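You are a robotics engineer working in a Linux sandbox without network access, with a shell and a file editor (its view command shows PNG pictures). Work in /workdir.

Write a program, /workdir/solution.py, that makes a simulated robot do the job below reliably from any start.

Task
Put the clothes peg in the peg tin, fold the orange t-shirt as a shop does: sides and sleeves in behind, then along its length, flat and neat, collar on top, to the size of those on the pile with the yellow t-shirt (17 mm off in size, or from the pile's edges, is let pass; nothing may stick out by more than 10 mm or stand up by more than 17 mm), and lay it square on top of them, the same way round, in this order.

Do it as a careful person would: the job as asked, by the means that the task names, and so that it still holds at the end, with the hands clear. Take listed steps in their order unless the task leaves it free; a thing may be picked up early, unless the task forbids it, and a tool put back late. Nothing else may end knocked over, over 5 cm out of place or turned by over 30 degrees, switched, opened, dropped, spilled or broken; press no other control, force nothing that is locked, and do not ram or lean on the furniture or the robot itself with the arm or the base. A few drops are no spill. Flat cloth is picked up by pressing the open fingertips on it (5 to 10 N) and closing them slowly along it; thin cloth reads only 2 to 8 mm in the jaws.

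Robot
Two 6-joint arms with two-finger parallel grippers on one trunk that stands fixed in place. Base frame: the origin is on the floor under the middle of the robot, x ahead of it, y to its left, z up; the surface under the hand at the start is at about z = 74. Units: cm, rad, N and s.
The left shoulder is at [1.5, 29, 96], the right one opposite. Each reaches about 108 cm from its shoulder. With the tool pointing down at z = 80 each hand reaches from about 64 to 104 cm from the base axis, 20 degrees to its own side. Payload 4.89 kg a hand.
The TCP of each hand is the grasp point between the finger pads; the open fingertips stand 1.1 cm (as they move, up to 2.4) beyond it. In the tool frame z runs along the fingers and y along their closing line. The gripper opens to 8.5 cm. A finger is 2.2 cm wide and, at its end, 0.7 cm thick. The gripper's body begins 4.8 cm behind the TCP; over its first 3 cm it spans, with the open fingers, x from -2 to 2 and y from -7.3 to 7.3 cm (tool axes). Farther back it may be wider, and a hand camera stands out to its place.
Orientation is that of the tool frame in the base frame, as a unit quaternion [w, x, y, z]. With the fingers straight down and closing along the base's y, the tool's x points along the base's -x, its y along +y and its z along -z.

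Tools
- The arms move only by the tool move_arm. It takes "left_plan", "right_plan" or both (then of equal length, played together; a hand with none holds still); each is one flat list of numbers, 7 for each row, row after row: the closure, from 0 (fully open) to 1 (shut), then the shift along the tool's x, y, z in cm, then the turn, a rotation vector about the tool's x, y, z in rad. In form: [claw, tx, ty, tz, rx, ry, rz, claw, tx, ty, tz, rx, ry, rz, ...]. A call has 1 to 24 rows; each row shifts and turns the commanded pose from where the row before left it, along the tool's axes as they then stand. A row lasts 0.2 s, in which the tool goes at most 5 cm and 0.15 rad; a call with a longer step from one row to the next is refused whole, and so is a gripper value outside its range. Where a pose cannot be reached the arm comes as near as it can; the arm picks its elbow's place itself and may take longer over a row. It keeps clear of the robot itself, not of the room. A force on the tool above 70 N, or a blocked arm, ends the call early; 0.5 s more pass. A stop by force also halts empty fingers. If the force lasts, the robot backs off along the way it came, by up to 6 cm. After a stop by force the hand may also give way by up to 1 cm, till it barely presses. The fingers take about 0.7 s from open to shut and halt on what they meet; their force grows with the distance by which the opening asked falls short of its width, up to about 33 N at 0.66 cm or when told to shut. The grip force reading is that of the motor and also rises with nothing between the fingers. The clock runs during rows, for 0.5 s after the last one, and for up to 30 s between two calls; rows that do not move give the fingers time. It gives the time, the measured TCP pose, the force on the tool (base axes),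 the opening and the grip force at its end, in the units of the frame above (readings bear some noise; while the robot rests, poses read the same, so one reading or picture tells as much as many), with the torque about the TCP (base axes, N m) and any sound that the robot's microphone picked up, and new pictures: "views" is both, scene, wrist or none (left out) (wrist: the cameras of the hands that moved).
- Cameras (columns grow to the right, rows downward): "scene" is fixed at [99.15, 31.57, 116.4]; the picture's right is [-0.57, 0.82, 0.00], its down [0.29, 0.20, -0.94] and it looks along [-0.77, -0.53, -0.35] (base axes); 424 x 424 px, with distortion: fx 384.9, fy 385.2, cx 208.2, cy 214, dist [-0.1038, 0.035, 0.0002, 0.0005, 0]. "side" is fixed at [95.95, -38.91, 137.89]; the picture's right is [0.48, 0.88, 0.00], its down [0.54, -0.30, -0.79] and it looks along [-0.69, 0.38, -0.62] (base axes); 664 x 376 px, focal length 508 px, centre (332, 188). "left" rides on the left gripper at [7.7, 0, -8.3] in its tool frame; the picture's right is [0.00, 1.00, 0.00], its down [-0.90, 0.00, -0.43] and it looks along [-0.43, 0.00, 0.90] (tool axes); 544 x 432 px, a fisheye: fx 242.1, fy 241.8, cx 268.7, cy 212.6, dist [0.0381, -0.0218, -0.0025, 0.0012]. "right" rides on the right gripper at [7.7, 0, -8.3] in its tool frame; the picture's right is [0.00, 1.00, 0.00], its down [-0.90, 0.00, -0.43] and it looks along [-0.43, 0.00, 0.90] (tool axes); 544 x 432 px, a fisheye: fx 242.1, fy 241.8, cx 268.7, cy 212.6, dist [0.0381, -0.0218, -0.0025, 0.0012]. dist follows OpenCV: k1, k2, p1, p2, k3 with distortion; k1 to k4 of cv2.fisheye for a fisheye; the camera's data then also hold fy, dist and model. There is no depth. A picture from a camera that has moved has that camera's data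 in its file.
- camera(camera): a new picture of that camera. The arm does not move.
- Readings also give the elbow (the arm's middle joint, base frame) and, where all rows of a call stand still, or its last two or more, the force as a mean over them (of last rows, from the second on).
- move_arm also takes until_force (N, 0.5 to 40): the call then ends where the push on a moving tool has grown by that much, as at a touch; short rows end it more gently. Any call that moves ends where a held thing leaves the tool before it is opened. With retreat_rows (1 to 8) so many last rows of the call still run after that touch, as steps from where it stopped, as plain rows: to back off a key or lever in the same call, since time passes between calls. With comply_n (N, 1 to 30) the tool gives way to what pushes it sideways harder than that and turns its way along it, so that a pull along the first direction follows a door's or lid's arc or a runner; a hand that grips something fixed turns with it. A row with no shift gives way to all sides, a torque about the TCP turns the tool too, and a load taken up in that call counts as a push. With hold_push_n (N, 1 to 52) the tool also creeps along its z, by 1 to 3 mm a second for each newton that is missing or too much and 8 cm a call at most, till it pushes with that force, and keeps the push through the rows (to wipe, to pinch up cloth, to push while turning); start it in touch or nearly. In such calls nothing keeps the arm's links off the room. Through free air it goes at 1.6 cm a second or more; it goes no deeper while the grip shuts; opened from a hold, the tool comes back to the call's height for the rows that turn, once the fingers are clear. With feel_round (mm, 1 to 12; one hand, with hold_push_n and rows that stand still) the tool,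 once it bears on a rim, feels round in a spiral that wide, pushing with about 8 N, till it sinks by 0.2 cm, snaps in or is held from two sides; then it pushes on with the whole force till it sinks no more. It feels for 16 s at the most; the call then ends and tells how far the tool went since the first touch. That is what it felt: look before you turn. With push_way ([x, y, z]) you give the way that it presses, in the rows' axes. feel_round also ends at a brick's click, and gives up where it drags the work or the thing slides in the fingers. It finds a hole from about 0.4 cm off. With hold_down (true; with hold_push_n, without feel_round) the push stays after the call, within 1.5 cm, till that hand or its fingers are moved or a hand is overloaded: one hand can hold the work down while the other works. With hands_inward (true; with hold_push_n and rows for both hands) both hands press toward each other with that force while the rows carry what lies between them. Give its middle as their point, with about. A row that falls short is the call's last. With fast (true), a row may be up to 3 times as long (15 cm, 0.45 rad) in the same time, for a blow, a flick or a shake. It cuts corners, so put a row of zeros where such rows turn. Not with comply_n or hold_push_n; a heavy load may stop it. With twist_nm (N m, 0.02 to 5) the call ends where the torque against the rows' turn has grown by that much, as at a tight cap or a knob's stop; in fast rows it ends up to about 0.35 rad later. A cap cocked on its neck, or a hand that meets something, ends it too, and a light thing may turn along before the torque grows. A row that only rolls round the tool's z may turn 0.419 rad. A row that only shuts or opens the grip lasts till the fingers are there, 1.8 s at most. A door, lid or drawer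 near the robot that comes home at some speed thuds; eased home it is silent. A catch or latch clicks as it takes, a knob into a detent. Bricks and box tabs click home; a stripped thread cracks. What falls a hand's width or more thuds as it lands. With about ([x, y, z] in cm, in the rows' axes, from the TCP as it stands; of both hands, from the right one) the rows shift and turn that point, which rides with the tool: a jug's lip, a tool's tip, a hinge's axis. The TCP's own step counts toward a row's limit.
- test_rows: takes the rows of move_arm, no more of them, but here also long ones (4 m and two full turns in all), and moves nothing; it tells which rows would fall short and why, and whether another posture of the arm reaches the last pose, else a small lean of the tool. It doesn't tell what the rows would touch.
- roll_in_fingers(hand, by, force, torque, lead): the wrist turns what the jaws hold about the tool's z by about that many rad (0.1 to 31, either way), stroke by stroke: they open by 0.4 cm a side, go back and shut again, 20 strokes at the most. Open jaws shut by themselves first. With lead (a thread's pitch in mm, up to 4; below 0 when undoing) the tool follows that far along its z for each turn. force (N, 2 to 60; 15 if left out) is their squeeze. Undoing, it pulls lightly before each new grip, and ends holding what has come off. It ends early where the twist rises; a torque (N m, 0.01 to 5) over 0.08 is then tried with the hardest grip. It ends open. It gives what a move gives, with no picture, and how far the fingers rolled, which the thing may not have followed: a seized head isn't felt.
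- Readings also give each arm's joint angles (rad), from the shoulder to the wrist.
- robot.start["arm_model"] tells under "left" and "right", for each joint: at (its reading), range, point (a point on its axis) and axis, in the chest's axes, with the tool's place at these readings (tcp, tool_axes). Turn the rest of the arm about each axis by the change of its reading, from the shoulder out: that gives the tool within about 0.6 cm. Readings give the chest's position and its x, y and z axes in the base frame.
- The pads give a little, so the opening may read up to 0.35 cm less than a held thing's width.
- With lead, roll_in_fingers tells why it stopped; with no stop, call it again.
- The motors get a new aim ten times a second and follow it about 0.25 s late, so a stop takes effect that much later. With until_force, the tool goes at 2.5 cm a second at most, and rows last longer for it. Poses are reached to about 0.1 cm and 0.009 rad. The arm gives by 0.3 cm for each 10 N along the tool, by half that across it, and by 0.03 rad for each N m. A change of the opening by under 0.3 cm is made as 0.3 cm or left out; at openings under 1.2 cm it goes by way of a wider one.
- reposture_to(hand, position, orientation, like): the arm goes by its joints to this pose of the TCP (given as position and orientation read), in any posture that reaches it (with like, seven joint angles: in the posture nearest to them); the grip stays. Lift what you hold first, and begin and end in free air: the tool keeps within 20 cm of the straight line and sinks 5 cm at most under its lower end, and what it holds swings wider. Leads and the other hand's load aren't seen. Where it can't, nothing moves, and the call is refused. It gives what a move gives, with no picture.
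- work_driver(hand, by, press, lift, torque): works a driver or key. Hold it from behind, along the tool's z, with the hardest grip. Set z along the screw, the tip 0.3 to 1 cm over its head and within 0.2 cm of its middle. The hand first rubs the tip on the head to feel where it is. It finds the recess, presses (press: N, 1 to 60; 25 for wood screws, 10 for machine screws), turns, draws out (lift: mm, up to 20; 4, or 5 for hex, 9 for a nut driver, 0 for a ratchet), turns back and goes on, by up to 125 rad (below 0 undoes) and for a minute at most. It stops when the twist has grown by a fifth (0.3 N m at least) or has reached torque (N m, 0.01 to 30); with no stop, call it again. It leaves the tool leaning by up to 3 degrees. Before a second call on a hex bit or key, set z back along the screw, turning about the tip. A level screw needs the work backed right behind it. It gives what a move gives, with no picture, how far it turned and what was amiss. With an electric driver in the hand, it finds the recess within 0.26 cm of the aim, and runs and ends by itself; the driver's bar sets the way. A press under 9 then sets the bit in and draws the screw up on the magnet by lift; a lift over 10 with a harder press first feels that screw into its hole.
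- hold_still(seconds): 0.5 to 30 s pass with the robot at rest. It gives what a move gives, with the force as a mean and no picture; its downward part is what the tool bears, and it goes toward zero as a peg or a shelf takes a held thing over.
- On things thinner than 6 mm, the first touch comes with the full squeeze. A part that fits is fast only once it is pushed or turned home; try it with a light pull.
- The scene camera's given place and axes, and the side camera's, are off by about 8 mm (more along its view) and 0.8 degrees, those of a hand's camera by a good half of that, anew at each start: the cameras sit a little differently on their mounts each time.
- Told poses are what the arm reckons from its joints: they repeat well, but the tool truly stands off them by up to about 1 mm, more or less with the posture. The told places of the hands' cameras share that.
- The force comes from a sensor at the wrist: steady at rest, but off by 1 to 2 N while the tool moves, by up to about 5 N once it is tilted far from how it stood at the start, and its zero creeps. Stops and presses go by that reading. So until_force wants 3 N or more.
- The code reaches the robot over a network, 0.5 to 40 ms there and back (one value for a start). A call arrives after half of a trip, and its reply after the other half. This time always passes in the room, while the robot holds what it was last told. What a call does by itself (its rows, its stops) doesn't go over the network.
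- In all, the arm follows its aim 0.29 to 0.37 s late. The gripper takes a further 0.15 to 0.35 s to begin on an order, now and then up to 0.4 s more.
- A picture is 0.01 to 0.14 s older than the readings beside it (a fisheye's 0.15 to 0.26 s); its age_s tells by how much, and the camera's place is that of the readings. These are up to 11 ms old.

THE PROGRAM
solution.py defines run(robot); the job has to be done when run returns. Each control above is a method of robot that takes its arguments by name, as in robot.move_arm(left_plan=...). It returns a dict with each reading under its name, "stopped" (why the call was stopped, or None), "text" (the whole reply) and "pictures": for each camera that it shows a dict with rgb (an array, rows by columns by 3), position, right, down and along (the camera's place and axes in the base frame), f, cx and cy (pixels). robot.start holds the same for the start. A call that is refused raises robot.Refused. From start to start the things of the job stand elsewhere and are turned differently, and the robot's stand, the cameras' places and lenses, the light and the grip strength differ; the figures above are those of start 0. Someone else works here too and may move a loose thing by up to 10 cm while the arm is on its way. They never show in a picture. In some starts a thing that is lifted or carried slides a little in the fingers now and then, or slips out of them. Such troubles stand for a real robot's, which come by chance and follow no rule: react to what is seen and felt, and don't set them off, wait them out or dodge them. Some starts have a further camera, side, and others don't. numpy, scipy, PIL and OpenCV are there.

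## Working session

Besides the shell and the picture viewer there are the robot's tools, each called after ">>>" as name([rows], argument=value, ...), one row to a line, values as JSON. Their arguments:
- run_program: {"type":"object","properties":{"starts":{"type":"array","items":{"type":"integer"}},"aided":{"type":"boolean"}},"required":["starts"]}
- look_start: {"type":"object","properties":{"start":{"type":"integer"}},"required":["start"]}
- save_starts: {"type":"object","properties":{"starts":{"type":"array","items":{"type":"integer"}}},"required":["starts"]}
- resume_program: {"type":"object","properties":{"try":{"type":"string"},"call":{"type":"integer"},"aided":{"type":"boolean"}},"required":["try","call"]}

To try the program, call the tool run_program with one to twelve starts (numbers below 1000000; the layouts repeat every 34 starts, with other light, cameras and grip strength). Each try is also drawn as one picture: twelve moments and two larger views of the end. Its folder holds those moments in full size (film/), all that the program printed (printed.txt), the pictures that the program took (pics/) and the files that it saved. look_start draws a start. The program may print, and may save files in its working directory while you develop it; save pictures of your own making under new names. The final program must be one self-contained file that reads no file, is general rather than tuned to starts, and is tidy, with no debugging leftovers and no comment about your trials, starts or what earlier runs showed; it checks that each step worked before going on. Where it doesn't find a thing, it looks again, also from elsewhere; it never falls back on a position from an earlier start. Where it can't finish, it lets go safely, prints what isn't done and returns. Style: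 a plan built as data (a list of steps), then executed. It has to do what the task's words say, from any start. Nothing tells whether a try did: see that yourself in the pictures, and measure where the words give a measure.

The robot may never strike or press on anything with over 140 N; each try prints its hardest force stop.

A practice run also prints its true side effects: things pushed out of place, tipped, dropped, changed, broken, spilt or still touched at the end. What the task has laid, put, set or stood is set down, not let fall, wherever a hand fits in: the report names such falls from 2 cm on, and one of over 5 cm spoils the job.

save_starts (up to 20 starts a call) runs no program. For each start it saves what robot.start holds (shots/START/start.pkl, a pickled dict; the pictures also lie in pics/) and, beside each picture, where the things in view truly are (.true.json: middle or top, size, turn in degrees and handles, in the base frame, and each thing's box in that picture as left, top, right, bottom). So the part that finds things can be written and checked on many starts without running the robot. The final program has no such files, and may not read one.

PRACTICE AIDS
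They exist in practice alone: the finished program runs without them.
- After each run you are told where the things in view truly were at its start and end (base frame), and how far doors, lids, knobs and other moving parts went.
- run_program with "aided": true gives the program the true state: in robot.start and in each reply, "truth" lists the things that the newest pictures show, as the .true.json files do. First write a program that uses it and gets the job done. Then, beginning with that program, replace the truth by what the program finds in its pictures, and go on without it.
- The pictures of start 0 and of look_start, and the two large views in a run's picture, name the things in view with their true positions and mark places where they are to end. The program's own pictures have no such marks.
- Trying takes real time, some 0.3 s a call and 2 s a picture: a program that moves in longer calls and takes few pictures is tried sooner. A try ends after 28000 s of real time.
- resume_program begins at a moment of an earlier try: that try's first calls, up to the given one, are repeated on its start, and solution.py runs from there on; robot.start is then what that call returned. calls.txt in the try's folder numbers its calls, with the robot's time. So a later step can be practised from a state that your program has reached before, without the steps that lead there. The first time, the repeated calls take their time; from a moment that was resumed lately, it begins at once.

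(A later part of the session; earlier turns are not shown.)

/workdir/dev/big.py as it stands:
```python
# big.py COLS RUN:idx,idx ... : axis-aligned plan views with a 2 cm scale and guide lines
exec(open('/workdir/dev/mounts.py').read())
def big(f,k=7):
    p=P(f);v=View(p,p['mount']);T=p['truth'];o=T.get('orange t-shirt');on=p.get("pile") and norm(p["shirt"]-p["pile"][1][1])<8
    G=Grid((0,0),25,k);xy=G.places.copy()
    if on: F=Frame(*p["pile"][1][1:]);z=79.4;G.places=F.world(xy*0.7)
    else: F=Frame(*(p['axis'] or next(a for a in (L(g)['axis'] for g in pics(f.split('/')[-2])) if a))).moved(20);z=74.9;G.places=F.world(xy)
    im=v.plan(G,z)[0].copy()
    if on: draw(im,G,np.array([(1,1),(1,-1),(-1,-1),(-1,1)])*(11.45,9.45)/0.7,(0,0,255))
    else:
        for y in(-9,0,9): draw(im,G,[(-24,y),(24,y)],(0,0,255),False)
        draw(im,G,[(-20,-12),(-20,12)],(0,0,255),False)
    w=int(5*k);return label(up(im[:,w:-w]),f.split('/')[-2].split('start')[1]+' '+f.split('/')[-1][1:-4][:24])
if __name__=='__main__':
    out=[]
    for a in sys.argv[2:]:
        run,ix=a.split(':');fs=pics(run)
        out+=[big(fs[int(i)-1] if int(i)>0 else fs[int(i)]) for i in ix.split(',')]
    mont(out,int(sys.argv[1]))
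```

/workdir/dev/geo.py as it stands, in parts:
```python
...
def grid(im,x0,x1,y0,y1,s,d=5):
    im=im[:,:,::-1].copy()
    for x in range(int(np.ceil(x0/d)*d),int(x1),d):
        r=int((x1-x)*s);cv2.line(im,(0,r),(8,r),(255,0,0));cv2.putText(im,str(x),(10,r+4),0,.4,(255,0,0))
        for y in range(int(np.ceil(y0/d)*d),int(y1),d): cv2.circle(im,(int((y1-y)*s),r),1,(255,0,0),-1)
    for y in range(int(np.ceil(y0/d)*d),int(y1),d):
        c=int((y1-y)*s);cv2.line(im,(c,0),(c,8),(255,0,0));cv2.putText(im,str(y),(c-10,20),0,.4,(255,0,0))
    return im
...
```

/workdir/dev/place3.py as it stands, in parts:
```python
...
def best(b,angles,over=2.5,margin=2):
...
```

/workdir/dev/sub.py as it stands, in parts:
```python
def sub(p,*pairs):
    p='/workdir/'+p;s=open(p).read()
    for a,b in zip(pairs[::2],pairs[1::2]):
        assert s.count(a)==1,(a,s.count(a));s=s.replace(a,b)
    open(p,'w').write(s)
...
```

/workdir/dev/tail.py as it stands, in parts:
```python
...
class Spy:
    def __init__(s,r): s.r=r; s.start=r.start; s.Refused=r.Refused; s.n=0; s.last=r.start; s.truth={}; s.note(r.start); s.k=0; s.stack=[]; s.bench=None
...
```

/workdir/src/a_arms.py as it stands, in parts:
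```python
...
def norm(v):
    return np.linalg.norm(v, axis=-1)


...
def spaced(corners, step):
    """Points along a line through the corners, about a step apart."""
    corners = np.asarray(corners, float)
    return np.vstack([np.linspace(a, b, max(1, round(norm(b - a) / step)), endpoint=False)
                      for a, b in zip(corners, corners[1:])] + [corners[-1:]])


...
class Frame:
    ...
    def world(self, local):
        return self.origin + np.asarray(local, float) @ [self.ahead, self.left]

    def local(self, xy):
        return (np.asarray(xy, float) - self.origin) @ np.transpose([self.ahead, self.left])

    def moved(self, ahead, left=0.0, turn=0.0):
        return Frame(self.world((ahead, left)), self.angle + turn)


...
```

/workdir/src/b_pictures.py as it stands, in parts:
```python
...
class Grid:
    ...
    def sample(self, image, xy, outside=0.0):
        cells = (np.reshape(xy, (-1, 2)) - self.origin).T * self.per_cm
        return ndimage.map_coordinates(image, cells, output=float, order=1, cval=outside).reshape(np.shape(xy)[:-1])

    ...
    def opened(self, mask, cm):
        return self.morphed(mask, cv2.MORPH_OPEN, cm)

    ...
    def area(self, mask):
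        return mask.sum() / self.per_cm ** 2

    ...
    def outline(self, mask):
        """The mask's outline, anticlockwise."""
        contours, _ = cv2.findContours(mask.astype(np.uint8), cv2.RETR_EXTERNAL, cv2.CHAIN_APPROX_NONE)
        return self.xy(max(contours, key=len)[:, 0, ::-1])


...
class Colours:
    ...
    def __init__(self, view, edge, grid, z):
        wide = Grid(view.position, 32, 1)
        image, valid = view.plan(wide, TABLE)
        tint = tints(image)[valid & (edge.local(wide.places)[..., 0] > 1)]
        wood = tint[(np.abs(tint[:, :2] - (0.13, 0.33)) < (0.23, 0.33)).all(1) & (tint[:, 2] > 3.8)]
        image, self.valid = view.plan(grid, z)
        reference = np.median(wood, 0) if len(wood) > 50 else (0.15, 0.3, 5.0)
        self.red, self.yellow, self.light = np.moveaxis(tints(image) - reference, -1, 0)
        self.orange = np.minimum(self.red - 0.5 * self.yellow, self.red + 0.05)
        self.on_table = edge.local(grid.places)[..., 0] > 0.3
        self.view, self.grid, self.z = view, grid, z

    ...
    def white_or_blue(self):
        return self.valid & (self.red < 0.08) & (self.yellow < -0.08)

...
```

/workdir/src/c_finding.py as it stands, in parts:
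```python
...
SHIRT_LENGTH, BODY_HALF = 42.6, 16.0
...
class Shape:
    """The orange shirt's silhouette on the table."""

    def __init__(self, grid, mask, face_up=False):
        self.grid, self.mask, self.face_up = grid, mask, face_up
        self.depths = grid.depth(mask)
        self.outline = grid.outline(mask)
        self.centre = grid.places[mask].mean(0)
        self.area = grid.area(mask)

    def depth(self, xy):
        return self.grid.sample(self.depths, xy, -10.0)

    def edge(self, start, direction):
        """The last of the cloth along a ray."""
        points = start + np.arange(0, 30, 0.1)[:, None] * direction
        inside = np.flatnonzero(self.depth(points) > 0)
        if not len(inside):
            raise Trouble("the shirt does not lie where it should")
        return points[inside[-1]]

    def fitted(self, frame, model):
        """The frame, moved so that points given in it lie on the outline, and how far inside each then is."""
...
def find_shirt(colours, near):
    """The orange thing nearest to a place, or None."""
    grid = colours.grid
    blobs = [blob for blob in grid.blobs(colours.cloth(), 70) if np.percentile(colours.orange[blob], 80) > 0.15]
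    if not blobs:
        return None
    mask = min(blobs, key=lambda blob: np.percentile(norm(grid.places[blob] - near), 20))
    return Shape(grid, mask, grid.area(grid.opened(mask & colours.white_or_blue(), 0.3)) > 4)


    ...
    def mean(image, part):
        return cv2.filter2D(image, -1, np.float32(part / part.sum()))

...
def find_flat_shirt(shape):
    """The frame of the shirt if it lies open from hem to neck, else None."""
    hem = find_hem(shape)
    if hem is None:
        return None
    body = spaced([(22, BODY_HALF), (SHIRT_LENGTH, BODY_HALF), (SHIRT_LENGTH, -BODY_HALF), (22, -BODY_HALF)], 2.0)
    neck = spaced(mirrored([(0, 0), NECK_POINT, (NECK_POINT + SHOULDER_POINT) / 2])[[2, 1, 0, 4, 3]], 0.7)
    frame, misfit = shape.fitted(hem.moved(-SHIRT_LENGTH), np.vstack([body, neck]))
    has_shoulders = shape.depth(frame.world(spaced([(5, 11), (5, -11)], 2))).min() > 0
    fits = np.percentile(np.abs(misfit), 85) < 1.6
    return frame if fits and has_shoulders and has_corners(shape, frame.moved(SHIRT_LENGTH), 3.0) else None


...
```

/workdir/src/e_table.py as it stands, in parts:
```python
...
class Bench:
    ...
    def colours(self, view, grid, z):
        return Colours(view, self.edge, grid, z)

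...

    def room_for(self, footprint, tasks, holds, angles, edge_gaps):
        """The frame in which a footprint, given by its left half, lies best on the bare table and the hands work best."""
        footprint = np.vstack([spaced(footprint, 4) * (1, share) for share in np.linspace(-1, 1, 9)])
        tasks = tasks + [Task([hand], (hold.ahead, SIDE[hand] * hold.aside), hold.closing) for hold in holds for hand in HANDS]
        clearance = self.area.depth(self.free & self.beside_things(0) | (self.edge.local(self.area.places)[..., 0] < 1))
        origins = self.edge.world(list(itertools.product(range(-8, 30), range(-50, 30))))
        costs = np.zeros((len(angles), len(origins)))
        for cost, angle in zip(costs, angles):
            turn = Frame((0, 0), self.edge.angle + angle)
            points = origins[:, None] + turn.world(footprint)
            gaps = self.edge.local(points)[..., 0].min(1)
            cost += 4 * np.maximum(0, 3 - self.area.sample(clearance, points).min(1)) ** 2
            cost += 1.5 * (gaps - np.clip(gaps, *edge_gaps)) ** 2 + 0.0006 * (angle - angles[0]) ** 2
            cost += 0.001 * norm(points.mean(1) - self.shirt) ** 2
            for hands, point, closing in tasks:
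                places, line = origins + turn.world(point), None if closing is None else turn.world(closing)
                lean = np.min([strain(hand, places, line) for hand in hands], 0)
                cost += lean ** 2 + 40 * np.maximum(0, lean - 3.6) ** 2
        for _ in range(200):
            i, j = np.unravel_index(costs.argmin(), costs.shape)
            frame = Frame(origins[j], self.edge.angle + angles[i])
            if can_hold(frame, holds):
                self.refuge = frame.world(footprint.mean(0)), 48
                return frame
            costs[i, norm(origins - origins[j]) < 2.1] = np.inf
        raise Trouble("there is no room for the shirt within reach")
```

```bash
cd /workdir; cat dev/x0.py dev/tail.py dev/trail.py dev/big2.py dev/spr.py dev/sub.py; ls runs | tail -5; ls runs/049* | head -40
```

```text
@guarded
def run(robot):
    global SLEEVE_IN,SLEEVE_DRAW
    k=variant('b49_')%2;print('variant',k);log('variant',k)
    if k: SLEEVE_IN,SLEEVE_DRAW=1.3,3.8
    pin=Bench.pile_in
    def both(b,v):
        if 'lay_on_pile' in SPY.stack: b.view('right')
        return pin(b,v)
    Bench.pile_in=both
    play(robot,most=1)

# ================= dev harness
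import os, pickle, time, sys, traceback
LOG=open('log.txt','a',buffering=1)
def log(*a): print(*a,file=LOG)
def variant(tag):
    os.makedirs('/tmp/var',exist_ok=True)
    for i in range(99):
        try: os.mkdir(f'/tmp/var/{tag}{i}'); return i
        except FileExistsError: pass
def r1(x,n=1): return np.round(np.asarray(x,float),n).tolist()
def fmt(x):
    if isinstance(x,Frame): return f'F({r1(x.origin)},{x.angle:.1f})'
    if isinstance(x,Pile): return f'P({fmt(x.frame)},{r1(x[1:])})'
    if isinstance(x,Shape): return f'S({r1(x.centre)},{x.area:.0f}{",UP" if x.face_up else ""})'
    if isinstance(x,Bite): return f'B({r1(x.anchor)},out{bearing(x.outward):.0f})'
    if isinstance(x,np.ndarray) and x.shape==(3,3): return f'yaw{yaw_of(x):.0f},lean{np.degrees(np.arccos(min(1,-x[2,2]))):.0f}'
    if isinstance(x,np.ndarray): return str(r1(x,2)) if x.size<13 else ''
    if isinstance(x,dict): return '{'+' '.join(f'{k[0]}:{fmt(v)}' for k,v in x.items())+'}'
    if isinstance(x,(tuple,list)): return '('+' '.join(map(fmt,x))+')' if len(x)<5 else ''
    if isinstance(x,(float,np.floating)): return f'{x:.2f}'
    if isinstance(x,(str,int,bool,np.bool_,type(None))): return str(x)
    return ''
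class Spy:
    def __init__(s,r): s.r=r; s.start=r.start; s.Refused=r.Refused; s.n=0; s.last=r.start; s.truth={}; s.note(r.start); s.k=0; s.stack=[]; s.bench=None
    def note(s,r):
        for t in r.get('truth') or []:
            if 'centre' in t: s.truth[t['name']]=t
        if 'left_position' in r: s.last=r
    def __getattr__(s,name):
        def f(**kw):
            r=getattr(s.r,name)(**kw); s.note(r)
            if name!='test_rows': s.n+=1
            for l in r['text'].split('\n'):
                if l.startswith('stopped'): l=l[:60]+str(r['left_force'])+str(r['right_force'])+str(r['left_position'])+str(r['right_position'])
                if l and not l.startswith(('clock','left_','right_','chest','left joints','right joints','pictures','stops so far')) and name!='camera': log('TXT',s.n,l[:200])
            if name=='camera':
                p=dict(r['pictures'][kw['camera']]); s.k+=1; tag='-'.join(x[:11] for x in s.stack[:2]); f=f"p{s.k:02d}_{tag}_{kw['camera'][0]}"
                p['truth']=dict(s.truth); p['reading']={k:v for k,v in s.last.items() if k not in('pictures','text','truth','arm_model')}
                b=s.bench;p['mount']=b.mounts.get(kw['camera']);p['edge']=(b.edge.origin,b.edge.angle);p['shirt']=b.shirt;p['pile']=b.pile and pack(b.pile);p['axis']=b.axis and (b.axis.origin,b.axis.angle)
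                p['rgb']=cv2.imencode('.png',p['rgb'])[1];pickle.dump(p,open(f+'.pkl','wb'));log('  '*len(s.stack),'pic',f)
            return r
        return f
    def show(s):
        r=s.last;t=s.truth.get('orange t-shirt')
        return ' '.join(f"{h[0]}:z{r[h+'_position'][2]-2.4:.1f} w{r[h+'_gripper_width']}" for h in HANDS)+(f" T{t['own_corners']} n{t['neck']} top{t['top_z']} o{t['lies_open']}".replace(', ',',') if t else '')
SPY=None
def traced(f,quiet=False):
    def g(*a,**k):
        if not quiet: log('  '*len(SPY.stack)+f'[{SPY.n}] {SPY.last["clock"]}s',f.__name__,*[x for x in map(fmt,a) if x]);SPY.stack.append(f.__name__)
        try: r=f(*a,**k)
        except Trouble as e: log('  '*len(SPY.stack),'TROUBLE in',f.__name__,e);raise
        finally:
            if not quiet: SPY.stack.pop()
        if quiet: log('  '*len(SPY.stack),f.__name__,'->',fmt(r))
        elif f.__name__ in('pinch','let_go'): log('  '*len(SPY.stack),'   ',SPY.show())
        elif f.__name__=='tauten': log('  '*len(SPY.stack),'    half',round(a[0].half,2))
        return r
    g.__name__=f.__name__;g.__doc__=f.__doc__;return g
def trace(robot):
    global SPY
    SPY=Spy(robot);G=globals()
    if G.get('_traced'): return SPY
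    G['_traced']=1
    for n in LOUD:
        if n in G: G[n]=traced(G[n])
    for n in QUIET:
        if n in G: G[n]=traced(G[n],True)
    Span.tauten=traced(Span.tauten);Bench.room_for=traced(Bench.room_for,True);Bench.see_shirt=traced(Bench.see_shirt,True)
    init=Bench.__init__
    def init2(s,r): init(s,r);SPY.bench=s
    Bench.__init__=init2
    return SPY
LOUD='survey put_peg_in_tin take_peg spread_shirt stretch_out lay_by_hem swap_hem fold_side fold_sleeve fold_over fold_length lay_on_pile pat_flat pinch let_go set_down relief slide_pile drag_pile push_pile draw_pile_near put_pile_back'.split()
QUIET='calibrated_mounts find_edge find_tin find_peg find_pile find_flat_shirt peg_is_in_tin loose_end straightened easiest_axes half_widths folded_in has_pile_size on_pile_within pile_is_home shortfall'.split()
def pack(v):
    if isinstance(v,Frame): return ('F',v.origin,v.angle)
    if isinstance(v,Pile): return ('P',pack(v.frame),*v[1:])
    if isinstance(v,Grid): return ('G',v.origin+70)
    return ('V',v)
def unpack(v):
    return Frame(*v[1:]) if v[0]=='F' else Pile(unpack(v[1]),*v[2:]) if v[0]=='P' else Grid(v[1],70,2) if v[0]=='G' else v[1]
def snapshot(b,i):
    pickle.dump({k:pack(v) for k,v in vars(b).items() if k not in('arms','last_look')},open(f'state{SPY.n:03d}_{i}.st','wb'))
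def restore(b,f):
    for k,v in pickle.load(open(f,'rb')).items(): setattr(b,k,unpack(v))
RUN=run;PLAN0=list(PLAN)
def again(f):
    if f is None: return None
    return partial(globals()[f.func.__name__],**f.keywords) if isinstance(f,partial) else globals()[f.__name__]
def play(robot,state=None,stop=None,end=True,most=None):
    """the real executor, traced; state = 'run/stateNNN_i' resumes at step i"""
    spy=trace(robot);first=int(state.split('_')[-1]) if state else 0;skip=set(range(first));log(time.time())
    def wrapped(i,st):
        def act(b):
            if i==0 and state: restore(b,f'/workdir/runs/{state}.st')
            if i in skip: return
            log(f'== {i} {st.aim}');snapshot(b,i);again(st.action)(b)
        def chk(b):
            if i in skip: skip.discard(i);return True
            return again(st.check)(b) if st.check else True
        return st._replace(action=act,check=chk,remedies=st.remedies if most is None else [r for r in st.remedies if r!=SPREAD])
    PLAN[:]=[wrapped(i,st) for i,st in enumerate(PLAN0)][:stop]
    CLEARING_UP[:]=[st._replace(action=again(st.action),check=again(st.check)) for st in CLEARING_UP]
    RUN(spy);b=spy.bench;snapshot(b,99)
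    if end and stop is None and b.pile and norm(b.shirt-b.pile.frame.origin)<8: endlook(b)
    return b
def measure(b,view):
    F=b.pile.frame;s=find_shirt(b.colours(view,Grid(F.origin,22,8),79.4),F.origin);loc=F.local(s.outline)
    H=half_widths(s,F,[-8,-4,0,4,7]);back=[F.local(s.edge(F.world((0,a)),-F.ahead))[0] for a in(6,0,-6)];front=[loc[w*loc[:,1]>0,0].max() for w in(1,-1)]
    m=f"x {loc[:,0].min():.1f}..{loc[:,0].max():.1f} y {loc[:,1].min():.1f}..{loc[:,1].max():.1f} size {np.ptp(loc[:,0]):.1f}x{np.ptp(loc[:,1]):.1f}"
    print(m);log('MEASURE',m,'| L',r1(H[:,0]),'R',r1(H[:,1]),'back',r1(back),'front',r1(front))
def sidelook(b,c,h,ang,d=26,z=81.5):
    ax=leaned(pointing_down(ang),45,heading(ang));tip=at(c-d*heading(ang),z)-ax@CAMERA
    b.arms.travel({h:(*(tip+12*UP,ax),8.5),OTHER[h]:b.parked(OTHER[h],c)});b.arms.move({h:[(tip,)]},rest=1);b.view(h);b.arms.move({h:[(tip+12*UP,)]})
def endlook(b,side=False):
    SPY.stack=['end'];c=b.pile.frame;h=b.nearer_hand(c.origin);measure(b,b.last_look[1] if b.last_look[0] is b.arms.reading else b.look(h,c.origin,40,0));q=np.percentile(relief(b)[1],[50,95,99.5]);print('relief',r1(q));log('RELIEF',r1(q))
    if side: sidelook(b,c.origin,'right',90+c.angle)
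def resumed(robot,state):
    b=Bench(trace(robot));restore(b,f'/workdir/runs/{state}.st');log(time.time());return b
def guarded(f):
    def run(robot):
        try: f(robot)
        except Exception as e: log(traceback.format_exc());print('FAILED',repr(e))
        log(time.time())
    return run
def stereo(b,c):
    h=b.nearer_hand(c);SPY.stack=['stereo']
    for o in (-6,6): b.look(h,c+(0,o),27+4*(norm(c-b.pile.frame.origin)<5),0)
    SPY.stack=[]
def cam(b,names=('scene',)):
    for n in names:
        try: b.arms.robot.camera(camera=n)
        except b.arms.robot.Refused: pass
exec(open('/workdir/dev/mounts.py').read());import re
rows=[]
for d in sum((sorted(glob.glob(f'/workdir/runs/{a}_*')) for a in sys.argv[1:]),[]):
    run=d.split('/')[-1];s=open(d+'/log.txt').read();fs=pics(run,'p*stretch*')
    if not fs: continue
    x,y,a=map(float,re.search(r'room_for -> F\(\[(.*?), (.*?)\],(.*?)\)',s).groups());F=Frame((x,y),a)
    m=re.search(r'pinch \{r:B\(\[(.*?), (.*?)\],out(.*?)\).*?yaw(-?\d+).*?r:z\S+ w(\S+)',s,re.S);b=F.local([float(m[1]),float(m[2])])
    p=P(fs[0]);v=View(p,p['mount']);G=Grid((0,0),19,6);G.places=F.moved(8,0,90).world(G.places);im=v.plan(G,74.8)[0].copy()
    v=re.search(r'variant (\d)',s)
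    rows.append((b[0],label(up(im)[20:-20],f"{run[9:]} b{b[0]:.0f},{b[1]:.0f} y{int(m[4])-a:.0f} w{m[5]} v{v and v[1]}")))
mont([r[1] for r in sorted(rows,key=lambda r:r[0])],min(8,len(rows)))
# big2.py RUN... : flat, sides, left sleeve, strip, packet, laid, final + height map
exec(open('/workdir/dev/big.py').read().split("if __name__")[0])
def hm(a,b):
    ps=[P(a),P(b)];vs=[View(p,p['mount']) for p in ps];F=Frame(*ps[0]['pile'][1][1:]);G=Grid((0,0),17.5,10);G.places=F.world(G.places)
    H=height_map(vs,G,np.arange(77.5,84,.1));m=G.depth(ndimage.binary_fill_holes(Colours(vs[0],Frame(*ps[0]['edge']),G,80).cloth()))>.8
    im=cv2.applyColorMap(np.uint8(np.clip((H-78.2)/4.5,0,1)*255*m),cv2.COLORMAP_TURBO)[::-1,::-1,:][:,35:-35].copy();return label(im,str(np.percentile(H[m],[50,90,97]).round(1)))
out=[]
for run in sys.argv[1:]:
    fs=pics(run);chk=[f for f in fs if f[:-6].endswith('_')];sp=[f for f in fs if f.endswith('shir_r.pkl')]
    row=[big(f) for f in ([sp[-1]]+chk[2:7]+chk[7:][-1:])];r=[f for f in fs if 'relief' in f]
    if r: row=row[:5]+row[-1:]+[hm(*r[-2:])]
    out+=row[:7]+[row[0]*0]*(7-len(row))
mont(out,7)
# spr.py N RUN... : first N pictures of the spreading, with true corners (hem red, sleeve tips blue, neck green)
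exec(open('/workdir/dev/mounts.py').read())
n=int(sys.argv[1]);out=[]
for run in sys.argv[2:]:
    run,_,k=run.partition(':');k=int(k or 0);row=[]
    for f in pics(run,'p*spread*')[k:k+n]:
        p=P(f);v=View(p,p['mount']);t=p['truth'].get('orange t-shirt');G=Grid(t['centre'] if t else p['shirt'],29,4.8)
        im=v.plan(G,74.8)[0].copy()
        if t:
            for q,c in zip(t['own_corners']+[t['neck']],[(255,0,0),(160,0,160),(0,0,255),(0,200,255),(0,160,0)]): cv2.circle(im,tuple(np.int32((np.array(q[:2])-G.origin)*G.per_cm)[::-1].tolist()),4,c,-1)
        row.append(label(up(im),run[9:]+' '+f.split('/')[-1][1:3]+f[-5]))
    out+=row+[row[0]*0]*(n-len(row))
mont(out,min(n,7))
def sub(p,*pairs):
    p='/workdir/'+p;s=open(p).read()
    for a,b in zip(pairs[::2],pairs[1::2]):
        assert s.count(a)==1,(a,s.count(a));s=s.replace(a,b)
    open(p,'w').write(s)
def between(p,a,b,new):
    p='/workdir/'+p;s=open(p).read();i=s.index(a);j=s.index(b,i) if b else len(s);open(p,'w').write(s[:i]+new+s[j:])
049_start465
049_start466
049_start467
049_start469
049_start473
runs/049_start455:
calls.txt
film
film.png
log.txt
p01_survey_l.pkl
p02_survey_r.pkl
p03_survey_l.pkl
p04_survey_l.pkl
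p05_survey_l.pkl
p06_survey_r.pkl
p07_survey_r.pkl
p08_survey_r.pkl
p09_put_peg_in__l.pkl
p10_put_peg_in_-take_peg_l.pkl
p11_put_peg_in_-take_peg_l.pkl
p12_put_peg_in__l.pkl
p13__l.pkl
p14_spread_shir_r.pkl
p15_spread_shir-stretch_out_l.pkl
p16_spread_shir_r.pkl
p17_spread_shir_r.pkl
p18__r.pkl
p19__r.pkl
p20_fold_sleeve_r.pkl
p21__r.pkl
p22_fold_sleeve_r.pkl
p23__r.pkl
p24__r.pkl
p25_draw_pile_n_l.pkl
p26_lay_on_pile_r.pkl
p27_lay_on_pile_l.pkl
p28_lay_on_pile_r.pkl
p29__l.pkl
p30_pat_flat-relief_l.pkl
p31_pat_flat-relief_l.pkl
p32_pat_flat-relief_l.pkl
p33_pat_flat-relief_l.pkl
p34__l.pkl
p35_end-relief_l.pkl
```

```bash
cd /workdir; grep -h -H -E "MEASURE|variant|RELIEF" runs/049*/log.txt | sed 's/runs.049_//;s/.log.txt//' ; python3 dev/big2.py 049_start457 049_start463 049_start466 049_start467 049_start455 049_start465
```

```text
start455:variant 1
start455:MEASURE x -11.4..10.3 y -9.7..9.4 size 21.7x19.1 | L [7.3, 7.9, 8.7, 9.3, 9.3] R [7.6, 8.0, 8.6, 9.0, 9.5] back [-11.1, -11.0, -11.3] front [10.3, 10.0]
start455:RELIEF [80.7, 81.5, 81.6]
start457:variant 0
start457:MEASURE x -10.4..10.9 y -11.4..10.3 size 21.3x21.7 | L [9.0, 9.4, 9.9, 10.2, 8.2] R [7.3, 9.4, 10.5, 11.2, 10.1] back [-10.2, -10.0, -9.1] front [10.9, 9.8]
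start457:RELIEF [80.9, 81.8, 81.9]
start459:variant 0
start460:variant 1
start460:MEASURE x -10.3..11.2 y -9.2..8.6 size 21.5x17.7 | L [8.4, 7.9, 7.9, 8.3, 8.4] R [7.9, 8.4, 8.9, 9.0, 9.0] back [-10.1, -10.2, -10.2] front [11.2, 11.0]
start460:RELIEF [80.8, 81.5, 81.6]
start462:variant 1
start463:variant 0
start463:MEASURE x -11.5..10.8 y -9.9..9.6 size 22.4x19.5 | L [8.5, 8.9, 9.2, 9.5, 9.4] R [8.1, 8.7, 9.2, 9.4, 9.8] back [-11.4, -11.4, -11.1] front [10.8, 10.8]
start463:RELIEF [80.9, 81.3, 81.4]
start464:variant 1
start464:MEASURE x -11.3..11.1 y -8.6..9.3 size 22.4x17.9 | L [8.9, 9.1, 9.2, 8.9, 9.0] R [8.2, 8.1, 8.1, 7.9, 8.5] back [-10.9, -11.0, -11.1] front [11.1, 10.4]
start464:RELIEF [81.3, 81.8, 81.8]
start465:variant 1
start465:MEASURE x -11.6..11.9 y -9.1..10.8 size 23.4x19.9 | L [7.2, 8.5, 9.5, 10.5, 10.6] R [7.0, 8.5, 8.9, 9.0, 8.3] back [-11.5, -11.4, -10.1] front [11.1, 11.9]
start465:RELIEF [80.8, 81.1, 81.3]
start466:variant 0
start466:MEASURE x -11.3..11.8 y -9.5..9.4 size 23.0x18.9 | L [8.9, 8.8, 9.0, 9.2, 9.1] R [7.8, 8.6, 8.9, 9.1, 9.4] back [-11.2, -10.8, -10.4] front [11.8, 11.7]
start466:RELIEF [80.5, 80.9, 81.1]
start467:variant 1
start467:MEASURE x -12.0..11.7 y -9.3..9.9 size 23.8x19.2 | L [7.1, 8.1, 9.2, 9.8, 9.0] R [8.8, 8.6, 9.1, 8.9, 8.0] back [-11.5, -11.0, -9.9] front [10.3, 11.7]
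start467:RELIEF [80.7, 81.0, 81.0]
start469:variant 0
start469:MEASURE x -10.2..12.2 y -9.5..9.1 size 22.4x18.7 | L [8.0, 7.6, 7.6, 9.1, 8.6] R [8.7, 8.8, 9.2, 9.4, 9.4] back [-9.9, -10.1, -10.1] front [12.2, 11.7]
start469:RELIEF [80.9, 81.5, 81.6]
start473:variant 0
```

View /workdir/dev/m.jpg

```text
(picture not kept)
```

```bash
cd /workdir; sed -n '/== 2/,/== 3/p' runs/049_start457/log.txt | cut -c1-260; python3 dev/spr.py 5 049_start457 049_start473 049_start462 049_start459; cat dev/mounts.py dev/big.py
```

```text
== 2 spread the shirt face down
[32] 68.3s spread_shirt
   pic p14_spread_shir_r
   see_shirt -> S([73.9, 5.6],322)
   find_flat_shirt -> None
  [34] 70.5s stretch_out S([73.9, 5.6],322)
     room_for -> F([70.7, 8.5],-90.0)
     loose_end -> B([79.5, -2.5],out-141)
    [34] 70.5s pinch {r:B([79.5, -2.5],out-141)} 4.20
       easiest_axes -> {r:yaw-51,lean0}
         l:z103.9 w8.52 r:z74.3 w0.48 T[[65.3,6.1,74.1],[72.6,6.3,74.1],[79.3,-2.7,75.3],[68.4,14.0,74.1]] n[81.5,3.0,74.5] top85.0 o0.2
     pic p15_spread_shir-stretch_out_l
    [44] 91.6s pinch {l:B([72.6, 7.4],out0)} 4.20
       easiest_axes -> {l:yaw-90,lean0}
         l:z74.4 w0.52 r:z77.5 w0.48 T[[62.2,10.5,74.2],[74.6,-12.5,74.2],[70.6,-34.6,78.6],[71.9,9.4,74.1]] n[64.3,-12.8,75.4] top80.0 o0.4
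     room_for -> F([49.7, -7.5],-5.0)
    [49] 102.5s tauten 21.80
         half 21.9
    [57] 114.3s let_go {l:(0 0) r:(0 0)} 4.20
         l:z82.5 w4.2 r:z82.5 w4.2 T[[57.7,7.6,75.0],[56.7,-24.2,74.9],[84.1,-28.3,75.6],[87.9,7.6,74.1]] n[73.0,-9.8,74.6] top78.9 o0.64
   pic p16_spread_shir_r
   see_shirt -> S([71.3, -8.9],975)
   find_flat_shirt -> None
  [61] 120.5s lay_by_hem S([71.3, -8.9],975) F([56.1, -8.3],178.3)
     room_for -> F([68.7, -31.5],70.0)
    [61] 120.5s pinch {l:B([59.6, 6.7],out178) r:B([58.5, -23.2],out178)} 3.20
       easiest_axes -> {l:yaw-92,lean0 r:yaw-92,lean0}
         l:z74.3 w0.16 r:z74.2 w0.16 T[[59.2,7.6,74.1],[58.4,-23.8,74.9],[83.9,-28.5,75.6],[88.0,7.7,74.1]] n[73.0,-9.8,74.6] top78.9 o0.63
    [67] 137.3s tauten 17.00
         half 16.45
    [74] 149.8s let_go {l:[1.03, 2.82] r:[1.03, 2.82]}
         l:z81.6 w2.56 r:z82.3 w2.56 T[[68.2,12.4,75.0],[97.3,1.4,74.4],[89.3,-31.1,74.9],[56.8,-21.8,75.9]] n[70.0,-32.9,74.3] top78.1 o0.91
   pic p17_spread_shir_r
   see_shirt -> S([76.1, -12.5],1401)
   find_flat_shirt -> None
  [78] 155.9s lay_by_hem S([76.1, -12.5],1401) F([83.5, 7.5],69.5)
     room_for -> F([68.7, -31.5],70.0)
    [78] 155.9s pinch {l:B([68.9, 10.5],out70) r:B([96.4, 0.1],out70)} 3.20
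       easiest_axes -> {l:yaw-20,lean0 r:yaw-12,lean36}
         l:z74.3 w0.24 r:z74.4 w0.24 T[[67.7,10.9,75.0],[96.6,0.1,75.0],[90.0,-30.8,74.9],[56.9,-21.5,75.9]] n[70.1,-32.7,74.3] top78.0 o0.89
    [84] 170.2s tauten 17.00
         half 16.59
    [91] 181.8s let_go {l:[1.03, 2.82] r:[1.03, 2.82]}
         l:z81.6 w2.6 r:z82.2 w2.64 T[[67.3,12.9,75.0],[96.9,3.2,74.9],[89.5,-31.7,74.8],[57.3,-22.6,75.8]] n[70.3,-32.2,74.2] top78.3 o0.91
   pic p18_spread_shir_r
   see_shirt -> S([75.7, -12.4],1412)
   find_flat_shirt -> F([69.2, -32.4],72.1)
== 3 fold the right side in
import sys,time;sys.path.insert(0,'/workdir/dev')
from geo import *
for f in sorted(glob.glob('/workdir/src/*.py')): exec(compile(open(f).read(),f,'exec'))
np.set_printoptions(precision=2,suppress=True,linewidth=200)
def mont(out,c,f='/workdir/dev/m.jpg'):
    out=list(out)
    while len(out)%c: out.append(out[0]*0)
    cv2.imwrite(f,np.vstack([np.hstack(out[i:i+c]) for i in range(0,len(out),c)]),[1,88])
def up(im): return np.ascontiguousarray(im[::-1,::-1,::-1])
def draw(im,G,pts,col=(0,0,255),closed=True):
    cv2.polylines(im,[np.int32((np.asarray(pts)-G.origin)*G.per_cm*8)[:,::-1].copy()],closed,col,1,cv2.LINE_AA,3)
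def label(im,t):
    for i,l in enumerate(t.split('\n')):
        cv2.putText(im,l,(3,13+14*i),0,.42,(0,0,0),3);cv2.putText(im,l,(3,13+14*i),0,.42,(255,255,255),1)
    return im
def L(f): return pickle.load(open(f,'rb'))
def P(f):
    p=L(f);p['rgb']=cv2.imdecode(p['rgb'],-1);return p
def pics(run,pat='p*'): return sorted(glob.glob(f'/workdir/runs/{run}/{pat}.pkl'))
def raw(fs,c=3,k=.6): mont([label(cv2.resize(P(f)['rgb'][:,:,::-1],None,fx=k,fy=k,interpolation=cv2.INTER_AREA),f.split('/')[-2][-6:]+' '+f.split('/')[-1][:-4]) for f in fs],c)
def last_mounts(run):
    M={}
    for f in pics(run): M[f[-5]]=L(f)['mount']
    return M
# big.py COLS RUN:idx,idx ... : axis-aligned plan views with a 2 cm scale and guide lines
exec(open('/workdir/dev/mounts.py').read())
def big(f,k=7):
    p=P(f);v=View(p,p['mount']);T=p['truth'];o=T.get('orange t-shirt');on=p.get("pile") and norm(p["shirt"]-p["pile"][1][1])<8
    G=Grid((0,0),25,k);xy=G.places.copy()
    if on: F=Frame(*p["pile"][1][1:]);z=79.4;G.places=F.world(xy*0.7)
    else: F=Frame(*(p['axis'] or next(a for a in (L(g)['axis'] for g in pics(f.split('/')[-2])) if a))).moved(20);z=74.9;G.places=F.world(xy)
    im=v.plan(G,z)[0].copy()
    if on: draw(im,G,np.array([(1,1),(1,-1),(-1,-1),(-1,1)])*(11.45,9.45)/0.7,(0,0,255))
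    else:
        for y in(-9,0,9): draw(im,G,[(-24,y),(24,y)],(0,0,255),False)
        draw(im,G,[(-20,-12),(-20,12)],(0,0,255),False)
    w=int(5*k);return label(up(im[:,w:-w]),f.split('/')[-2].split('start')[1]+' '+f.split('/')[-1][1:-4][:24])
if __name__=='__main__':
    out=[]
    for a in sys.argv[2:]:
        run,ix=a.split(':');fs=pics(run)
        out+=[big(fs[int(i)-1] if int(i)>0 else fs[int(i)]) for i in ix.split(',')]
    mont(out,int(sys.argv[1]))
```

View /workdir/dev/m.jpg

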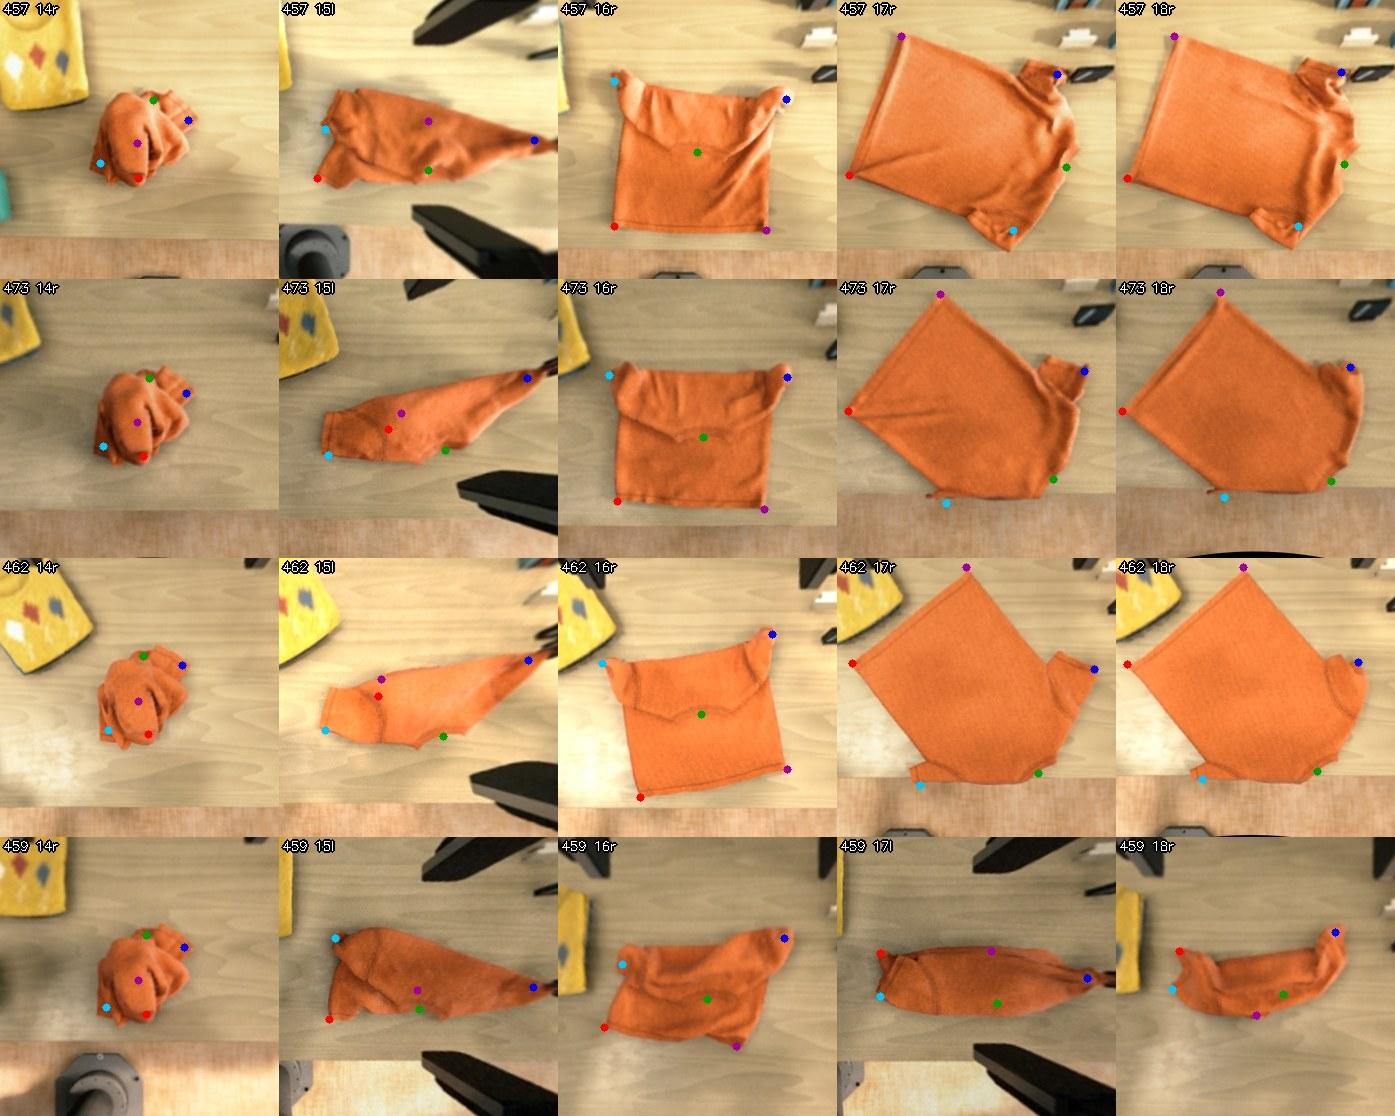

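```bash
cd /workdir; cat dev/place5.py; ls runs/*/state*_2.st | wc -l; ls runs/*/state*.st | cut -d/ -f2 | sort -u | tr '\n' ' '; python3 dev/place5.py 049_start457 049_start473 049_start462 049_start467 049_start465 049_start455
```

```text
exec(open('/workdir/dev/mounts.py').read());import re,inspect
exec(open('/workdir/dev/tail.py').read().split('def pack')[1].join(['def pack','']).split('RUN=run')[0])
class Stop(Exception): pass
def B(run):
    b=Bench.__new__(Bench);restore(b,sorted(glob.glob(f'/workdir/runs/{run}/state*_2.st'))[0]);return b
def calls(f):
    s=inspect.getsource(f) if 0 else open('/workdir/src/f_steps.py').read().split(f'def {f}(')[1].split('\ndef ')[0]
    pre=''.join(m+'\n' for m in re.findall(r'    ((?:tasks|holds) = .*)',s))
    return [(pre,c) for c in re.findall(r'(bench\.room_for\(.*?\)\))\n',s,re.S)]
out=[]
for run in sys.argv[1:]:
    bench=b=B(run);g=Grid(b.edge.world((25,-10)),50,3);im=np.zeros((g.size,g.size,3),np.float32);n=0
    for f in pics(run)[2:8]:
        p=P(f);v=View(p,b.mounts[f[-5]=='l' and 'left' or 'right']);a,ok=v.plan(g,74);w=(ok/(1+(norm(g.places-v.position[:2])/20)**4))[...,None];im+=a*w;n=n+w
    im=im/(n+1e-9);im[b.area.sample(b.free,g.places)<.5]*=(.6,.6,1);im=np.uint8(im);txt=[];t0=time.time()
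    for (pre,c),col,o in zip(calls('stretch_out')+calls('lay_by_hem'),((0,160,0),(0,0,255),(255,0,0)),([(-4, 13), (10, 14), (25, 12), (45, 4)],[(0, 17), (16, 17), (22, 24), (28, 23), (39, 19)],None)):
        exec(pre)
        try: F=eval(c)
        except Trouble: txt.append('X');continue
        draw(im,g,F.world(SHIRT_OUTLINE if o is None else mirrored(o)),col);txt.append(f'{F.origin.round()}{F.angle:.0f}')
    e=[]
    for a,s in((41,5.5),(18,6.5)):
        try: ax=easiest_axes(twin_bites({h:F.world((a,s*SIDE[h])) for h in HANDS},F));e.append([(round(wrap(yaw_of(ax[h])-F.angle+90*SIDE[h])),round(np.degrees(np.arccos(min(1,-ax[h][2,2]))))) for h in HANDS])
        except Trouble as t: e.append('X')
    print(int(run[9:])%34,*txt,e,round(time.time()-t0,1))
    out.append(label(up(im),f'{int(run[9:])%34} E{b.edge.origin[0]:.1f}'))
mont(out,min(5,len(out)))
57
017_start35 017_start36 017_start37 017_start39 017_start40 017_start816 018_start69 018_start70 018_start71 018_start73 018_start74 018_start850 023_start73 024_start38 024_start42 024_start44 024_start49 024_start50 024_start54 024_start59 024_start60 024_start65 024_start66 025_start103 025_start104 025_start107 025_start109 025_start111 025_start113 030_start114 030_start115 030_start137 030_start142 030_start148 030_start149 030_start171 030_start176 037_start205 037_start207 037_start208 037_start214 039_start241 039_start246 039_start257 039_start264 039_start268 039_start271 040_start280 040_start286 040_start288 040_start293 040_start302 040_start304 041_start315 041_start317 041_start322 041_start325 041_start327 041_start335 046_start340 046_start342 046_start345 046_start346 046_start347 046_start352 046_start355 046_start360 046_start361 046_start365 046_start368 046_start369 049_start455 049_start457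 049_start459 049_start460 049_start462 049_start463 049_start464 049_start465 049_start466 049_start467 049_start469 049_start473 15 [71.  9.]-90 [50. -7.]-5 [ 69. -31.]70 [[(-8, 20), (8, 16)], [(0, 4), (0, 8)]] 3.1
31 [83.  1.]-70 [ 63. -22.]0 [ 70. -43.]50 [[(0, 24), (24, 28)], [(0, 16), (0, 0)]] 1.9
20 [ 78. -19.]-70 [ 59. -41.]10 [ 64. -48.]40 [[(0, 40), (8, 20)], [(0, 24), (0, 0)]] 2.0
25 [70. 21.]-90 [49.  4.]0 [54.  0.]0 [[(8, 32), (-16, 28)], [(0, 0), (0, 0)]] 2.7
23 [ 46. -17.]-90 [ 24. -33.]-5 [ 40. -36.]20 [[(0, 8), (0, 0)], [(0, 0), (0, 0)]] 3.0
13 [51. -9.]-90 [ 30. -22.]-5 [ 43. -31.]20 [[(0, 4), (0, 0)], [(0, 0), (0, 0)]] 3.6
```

View /workdir/dev/m.jpg

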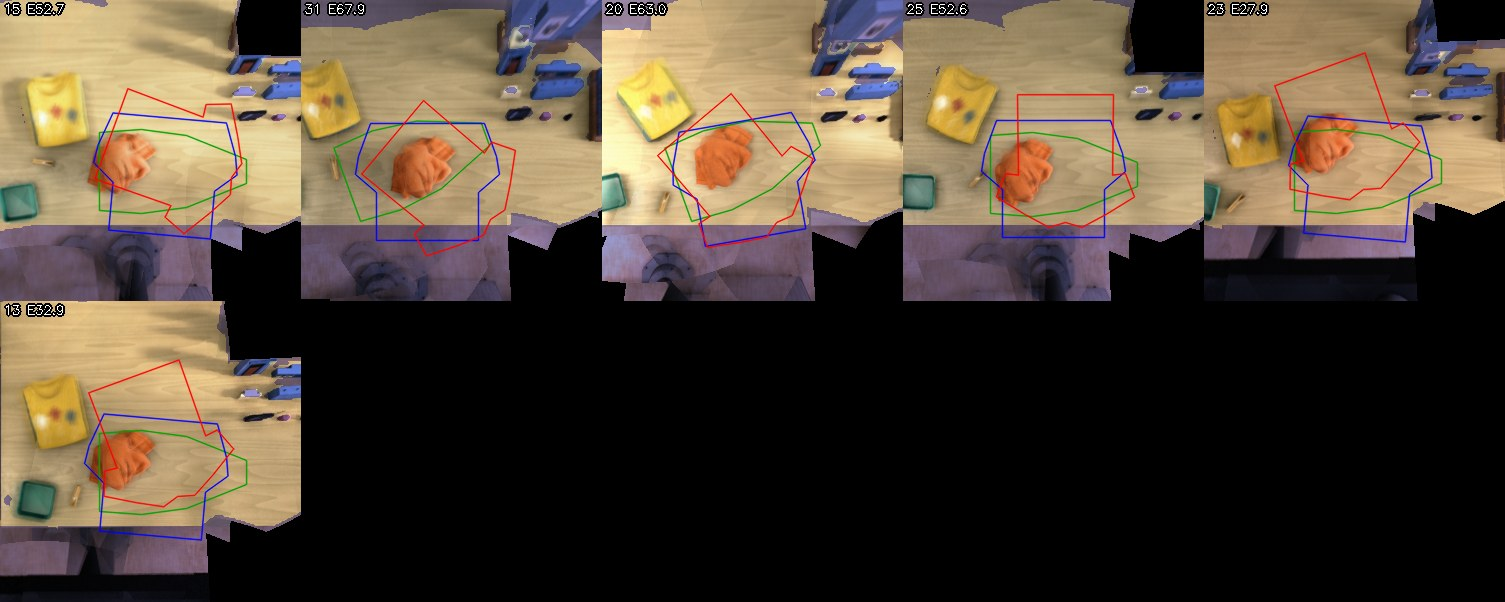

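```bash
cd /workdir; cp -r src dev/src_old4; nproc; python3 - <<'E'
exec(open('dev/sub.py').read())
sub('src/c_finding.py',
'''    def __init__(self, grid, mask, face_up=False):
        self.grid, self.mask, self.face_up = grid, mask, face_up
        self.depths = grid.depth(mask)
        self.outline = grid.outline(mask)
        self.centre = grid.places[mask].mean(0)
        self.area = grid.area(mask)
''','''    def __init__(self, colours, mask):
        self.grid, self.table_edge, self.mask = colours.grid, colours.edge, mask
        self.depths = self.grid.depth(mask)
        self.outline = self.grid.outline(mask)
        self.centre = self.grid.places[mask].mean(0)
        self.face_up = self.grid.area(self.grid.opened(mask & colours.white_or_blue(), 0.3)) > 4

    def on_table(self, frame, model):
        """Those of the points given in a frame at which the cloth would not hang over the table's edge."""
        return model[self.table_edge.local(frame.world(model))[:, 0] > 1.5]
''',
'''    if not blobs:
        return None
    mask = min(blobs, key=lambda blob: np.percentile(norm(grid.places[blob] - near), 20))
    return Shape(grid, mask, grid.area(grid.opened(mask & colours.white_or_blue(), 0.3)) > 4)
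''','''    if not blobs:
        return None
    return Shape(colours, min(blobs, key=lambda blob: np.percentile(norm(grid.places[blob] - near), 20)))
''',
'''    frame, misfit = shape.fitted(hem.moved(-SHIRT_LENGTH), np.vstack([body, neck]))
    has_shoulders = shape.depth(frame.world(spaced([(5, 11), (5, -11)], 2))).min() > 0
''','''    frame = hem.moved(-SHIRT_LENGTH)
    frame, misfit = shape.fitted(frame, shape.on_table(frame, np.vstack([body, neck])))
    has_shoulders = (shape.depth(frame.world(shape.on_table(frame, spaced([(5, 11), (5, -11)], 2)))) > 0).all()
''')
sub('src/b_pictures.py','self.view, self.grid, self.z = view, grid, z','self.view, self.edge, self.grid, self.z = view, edge, grid, z')
sub('dev/tail.py','{x.area:.0f}','{x.grid.area(x.mask):.0f}')
sub('src/e_table.py',
'''    def room_for(self, footprint, tasks, holds, angles, edge_gaps):
        """The frame in which a footprint, given by its left half, lies best on the bare table and the hands work best."""
        footprint = np.vstack([spaced(footprint, 4) * (1, share) for share in np.linspace(-1, 1, 9)])
''','''    def room_for(self, footprint, swept, tasks, holds, angles, edge_gaps):
        """The frame in which a footprint lies best on the table, what the cloth sweeps is bare and the hands work best."""
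        footprint, swept = (np.vstack([spaced(half, 4) * (1, share) for share in np.linspace(-1, 1, 9)]) for half in (footprint, swept))
''',
'''self.area.sample(clearance, points).min(1))''','''self.area.sample(clearance, origins[:, None] + turn.world(swept)).min(1))''')
E
grep -n "\.area" src/*.py | grep -v "self.area\|grid.area"; grep -n "room_for" -A2 src/f_steps.py
```

```text
2
122:    line = bench.room_for([(-4, 13), (10, 14), (25, 12), (45, 4)], [Task(["left"], (0, 7), ASIDE), Task(["right"], (43, 0), None)],
123-                          [], (-90, -80, -70), (2, 4))
124-    pinch(arms, {"right": loose_end(shape)}, 4.2)
--
139:    lay = bench.room_for([(0, 17), (16, 17), (22, 24), (28, 23), (39, 19)], [], [Hold(0, 21, 38), Hold(37, 15, 1.5)],
140-                         (0, 5, -5, 10), (-4, -4))
141-    span = Span(arms)
--
157:    lay = bench.room_for([NECK_POINT, SHOULDER_POINT, (11, 22), (18, 24), (20, BODY_HALF), (SHIRT_LENGTH, BODY_HALF)], tasks,
158-                         holds, (0, -10, *range(10, 71, 10)), (2, 20))
159-    upright = np.sign(hem.left[1])
```

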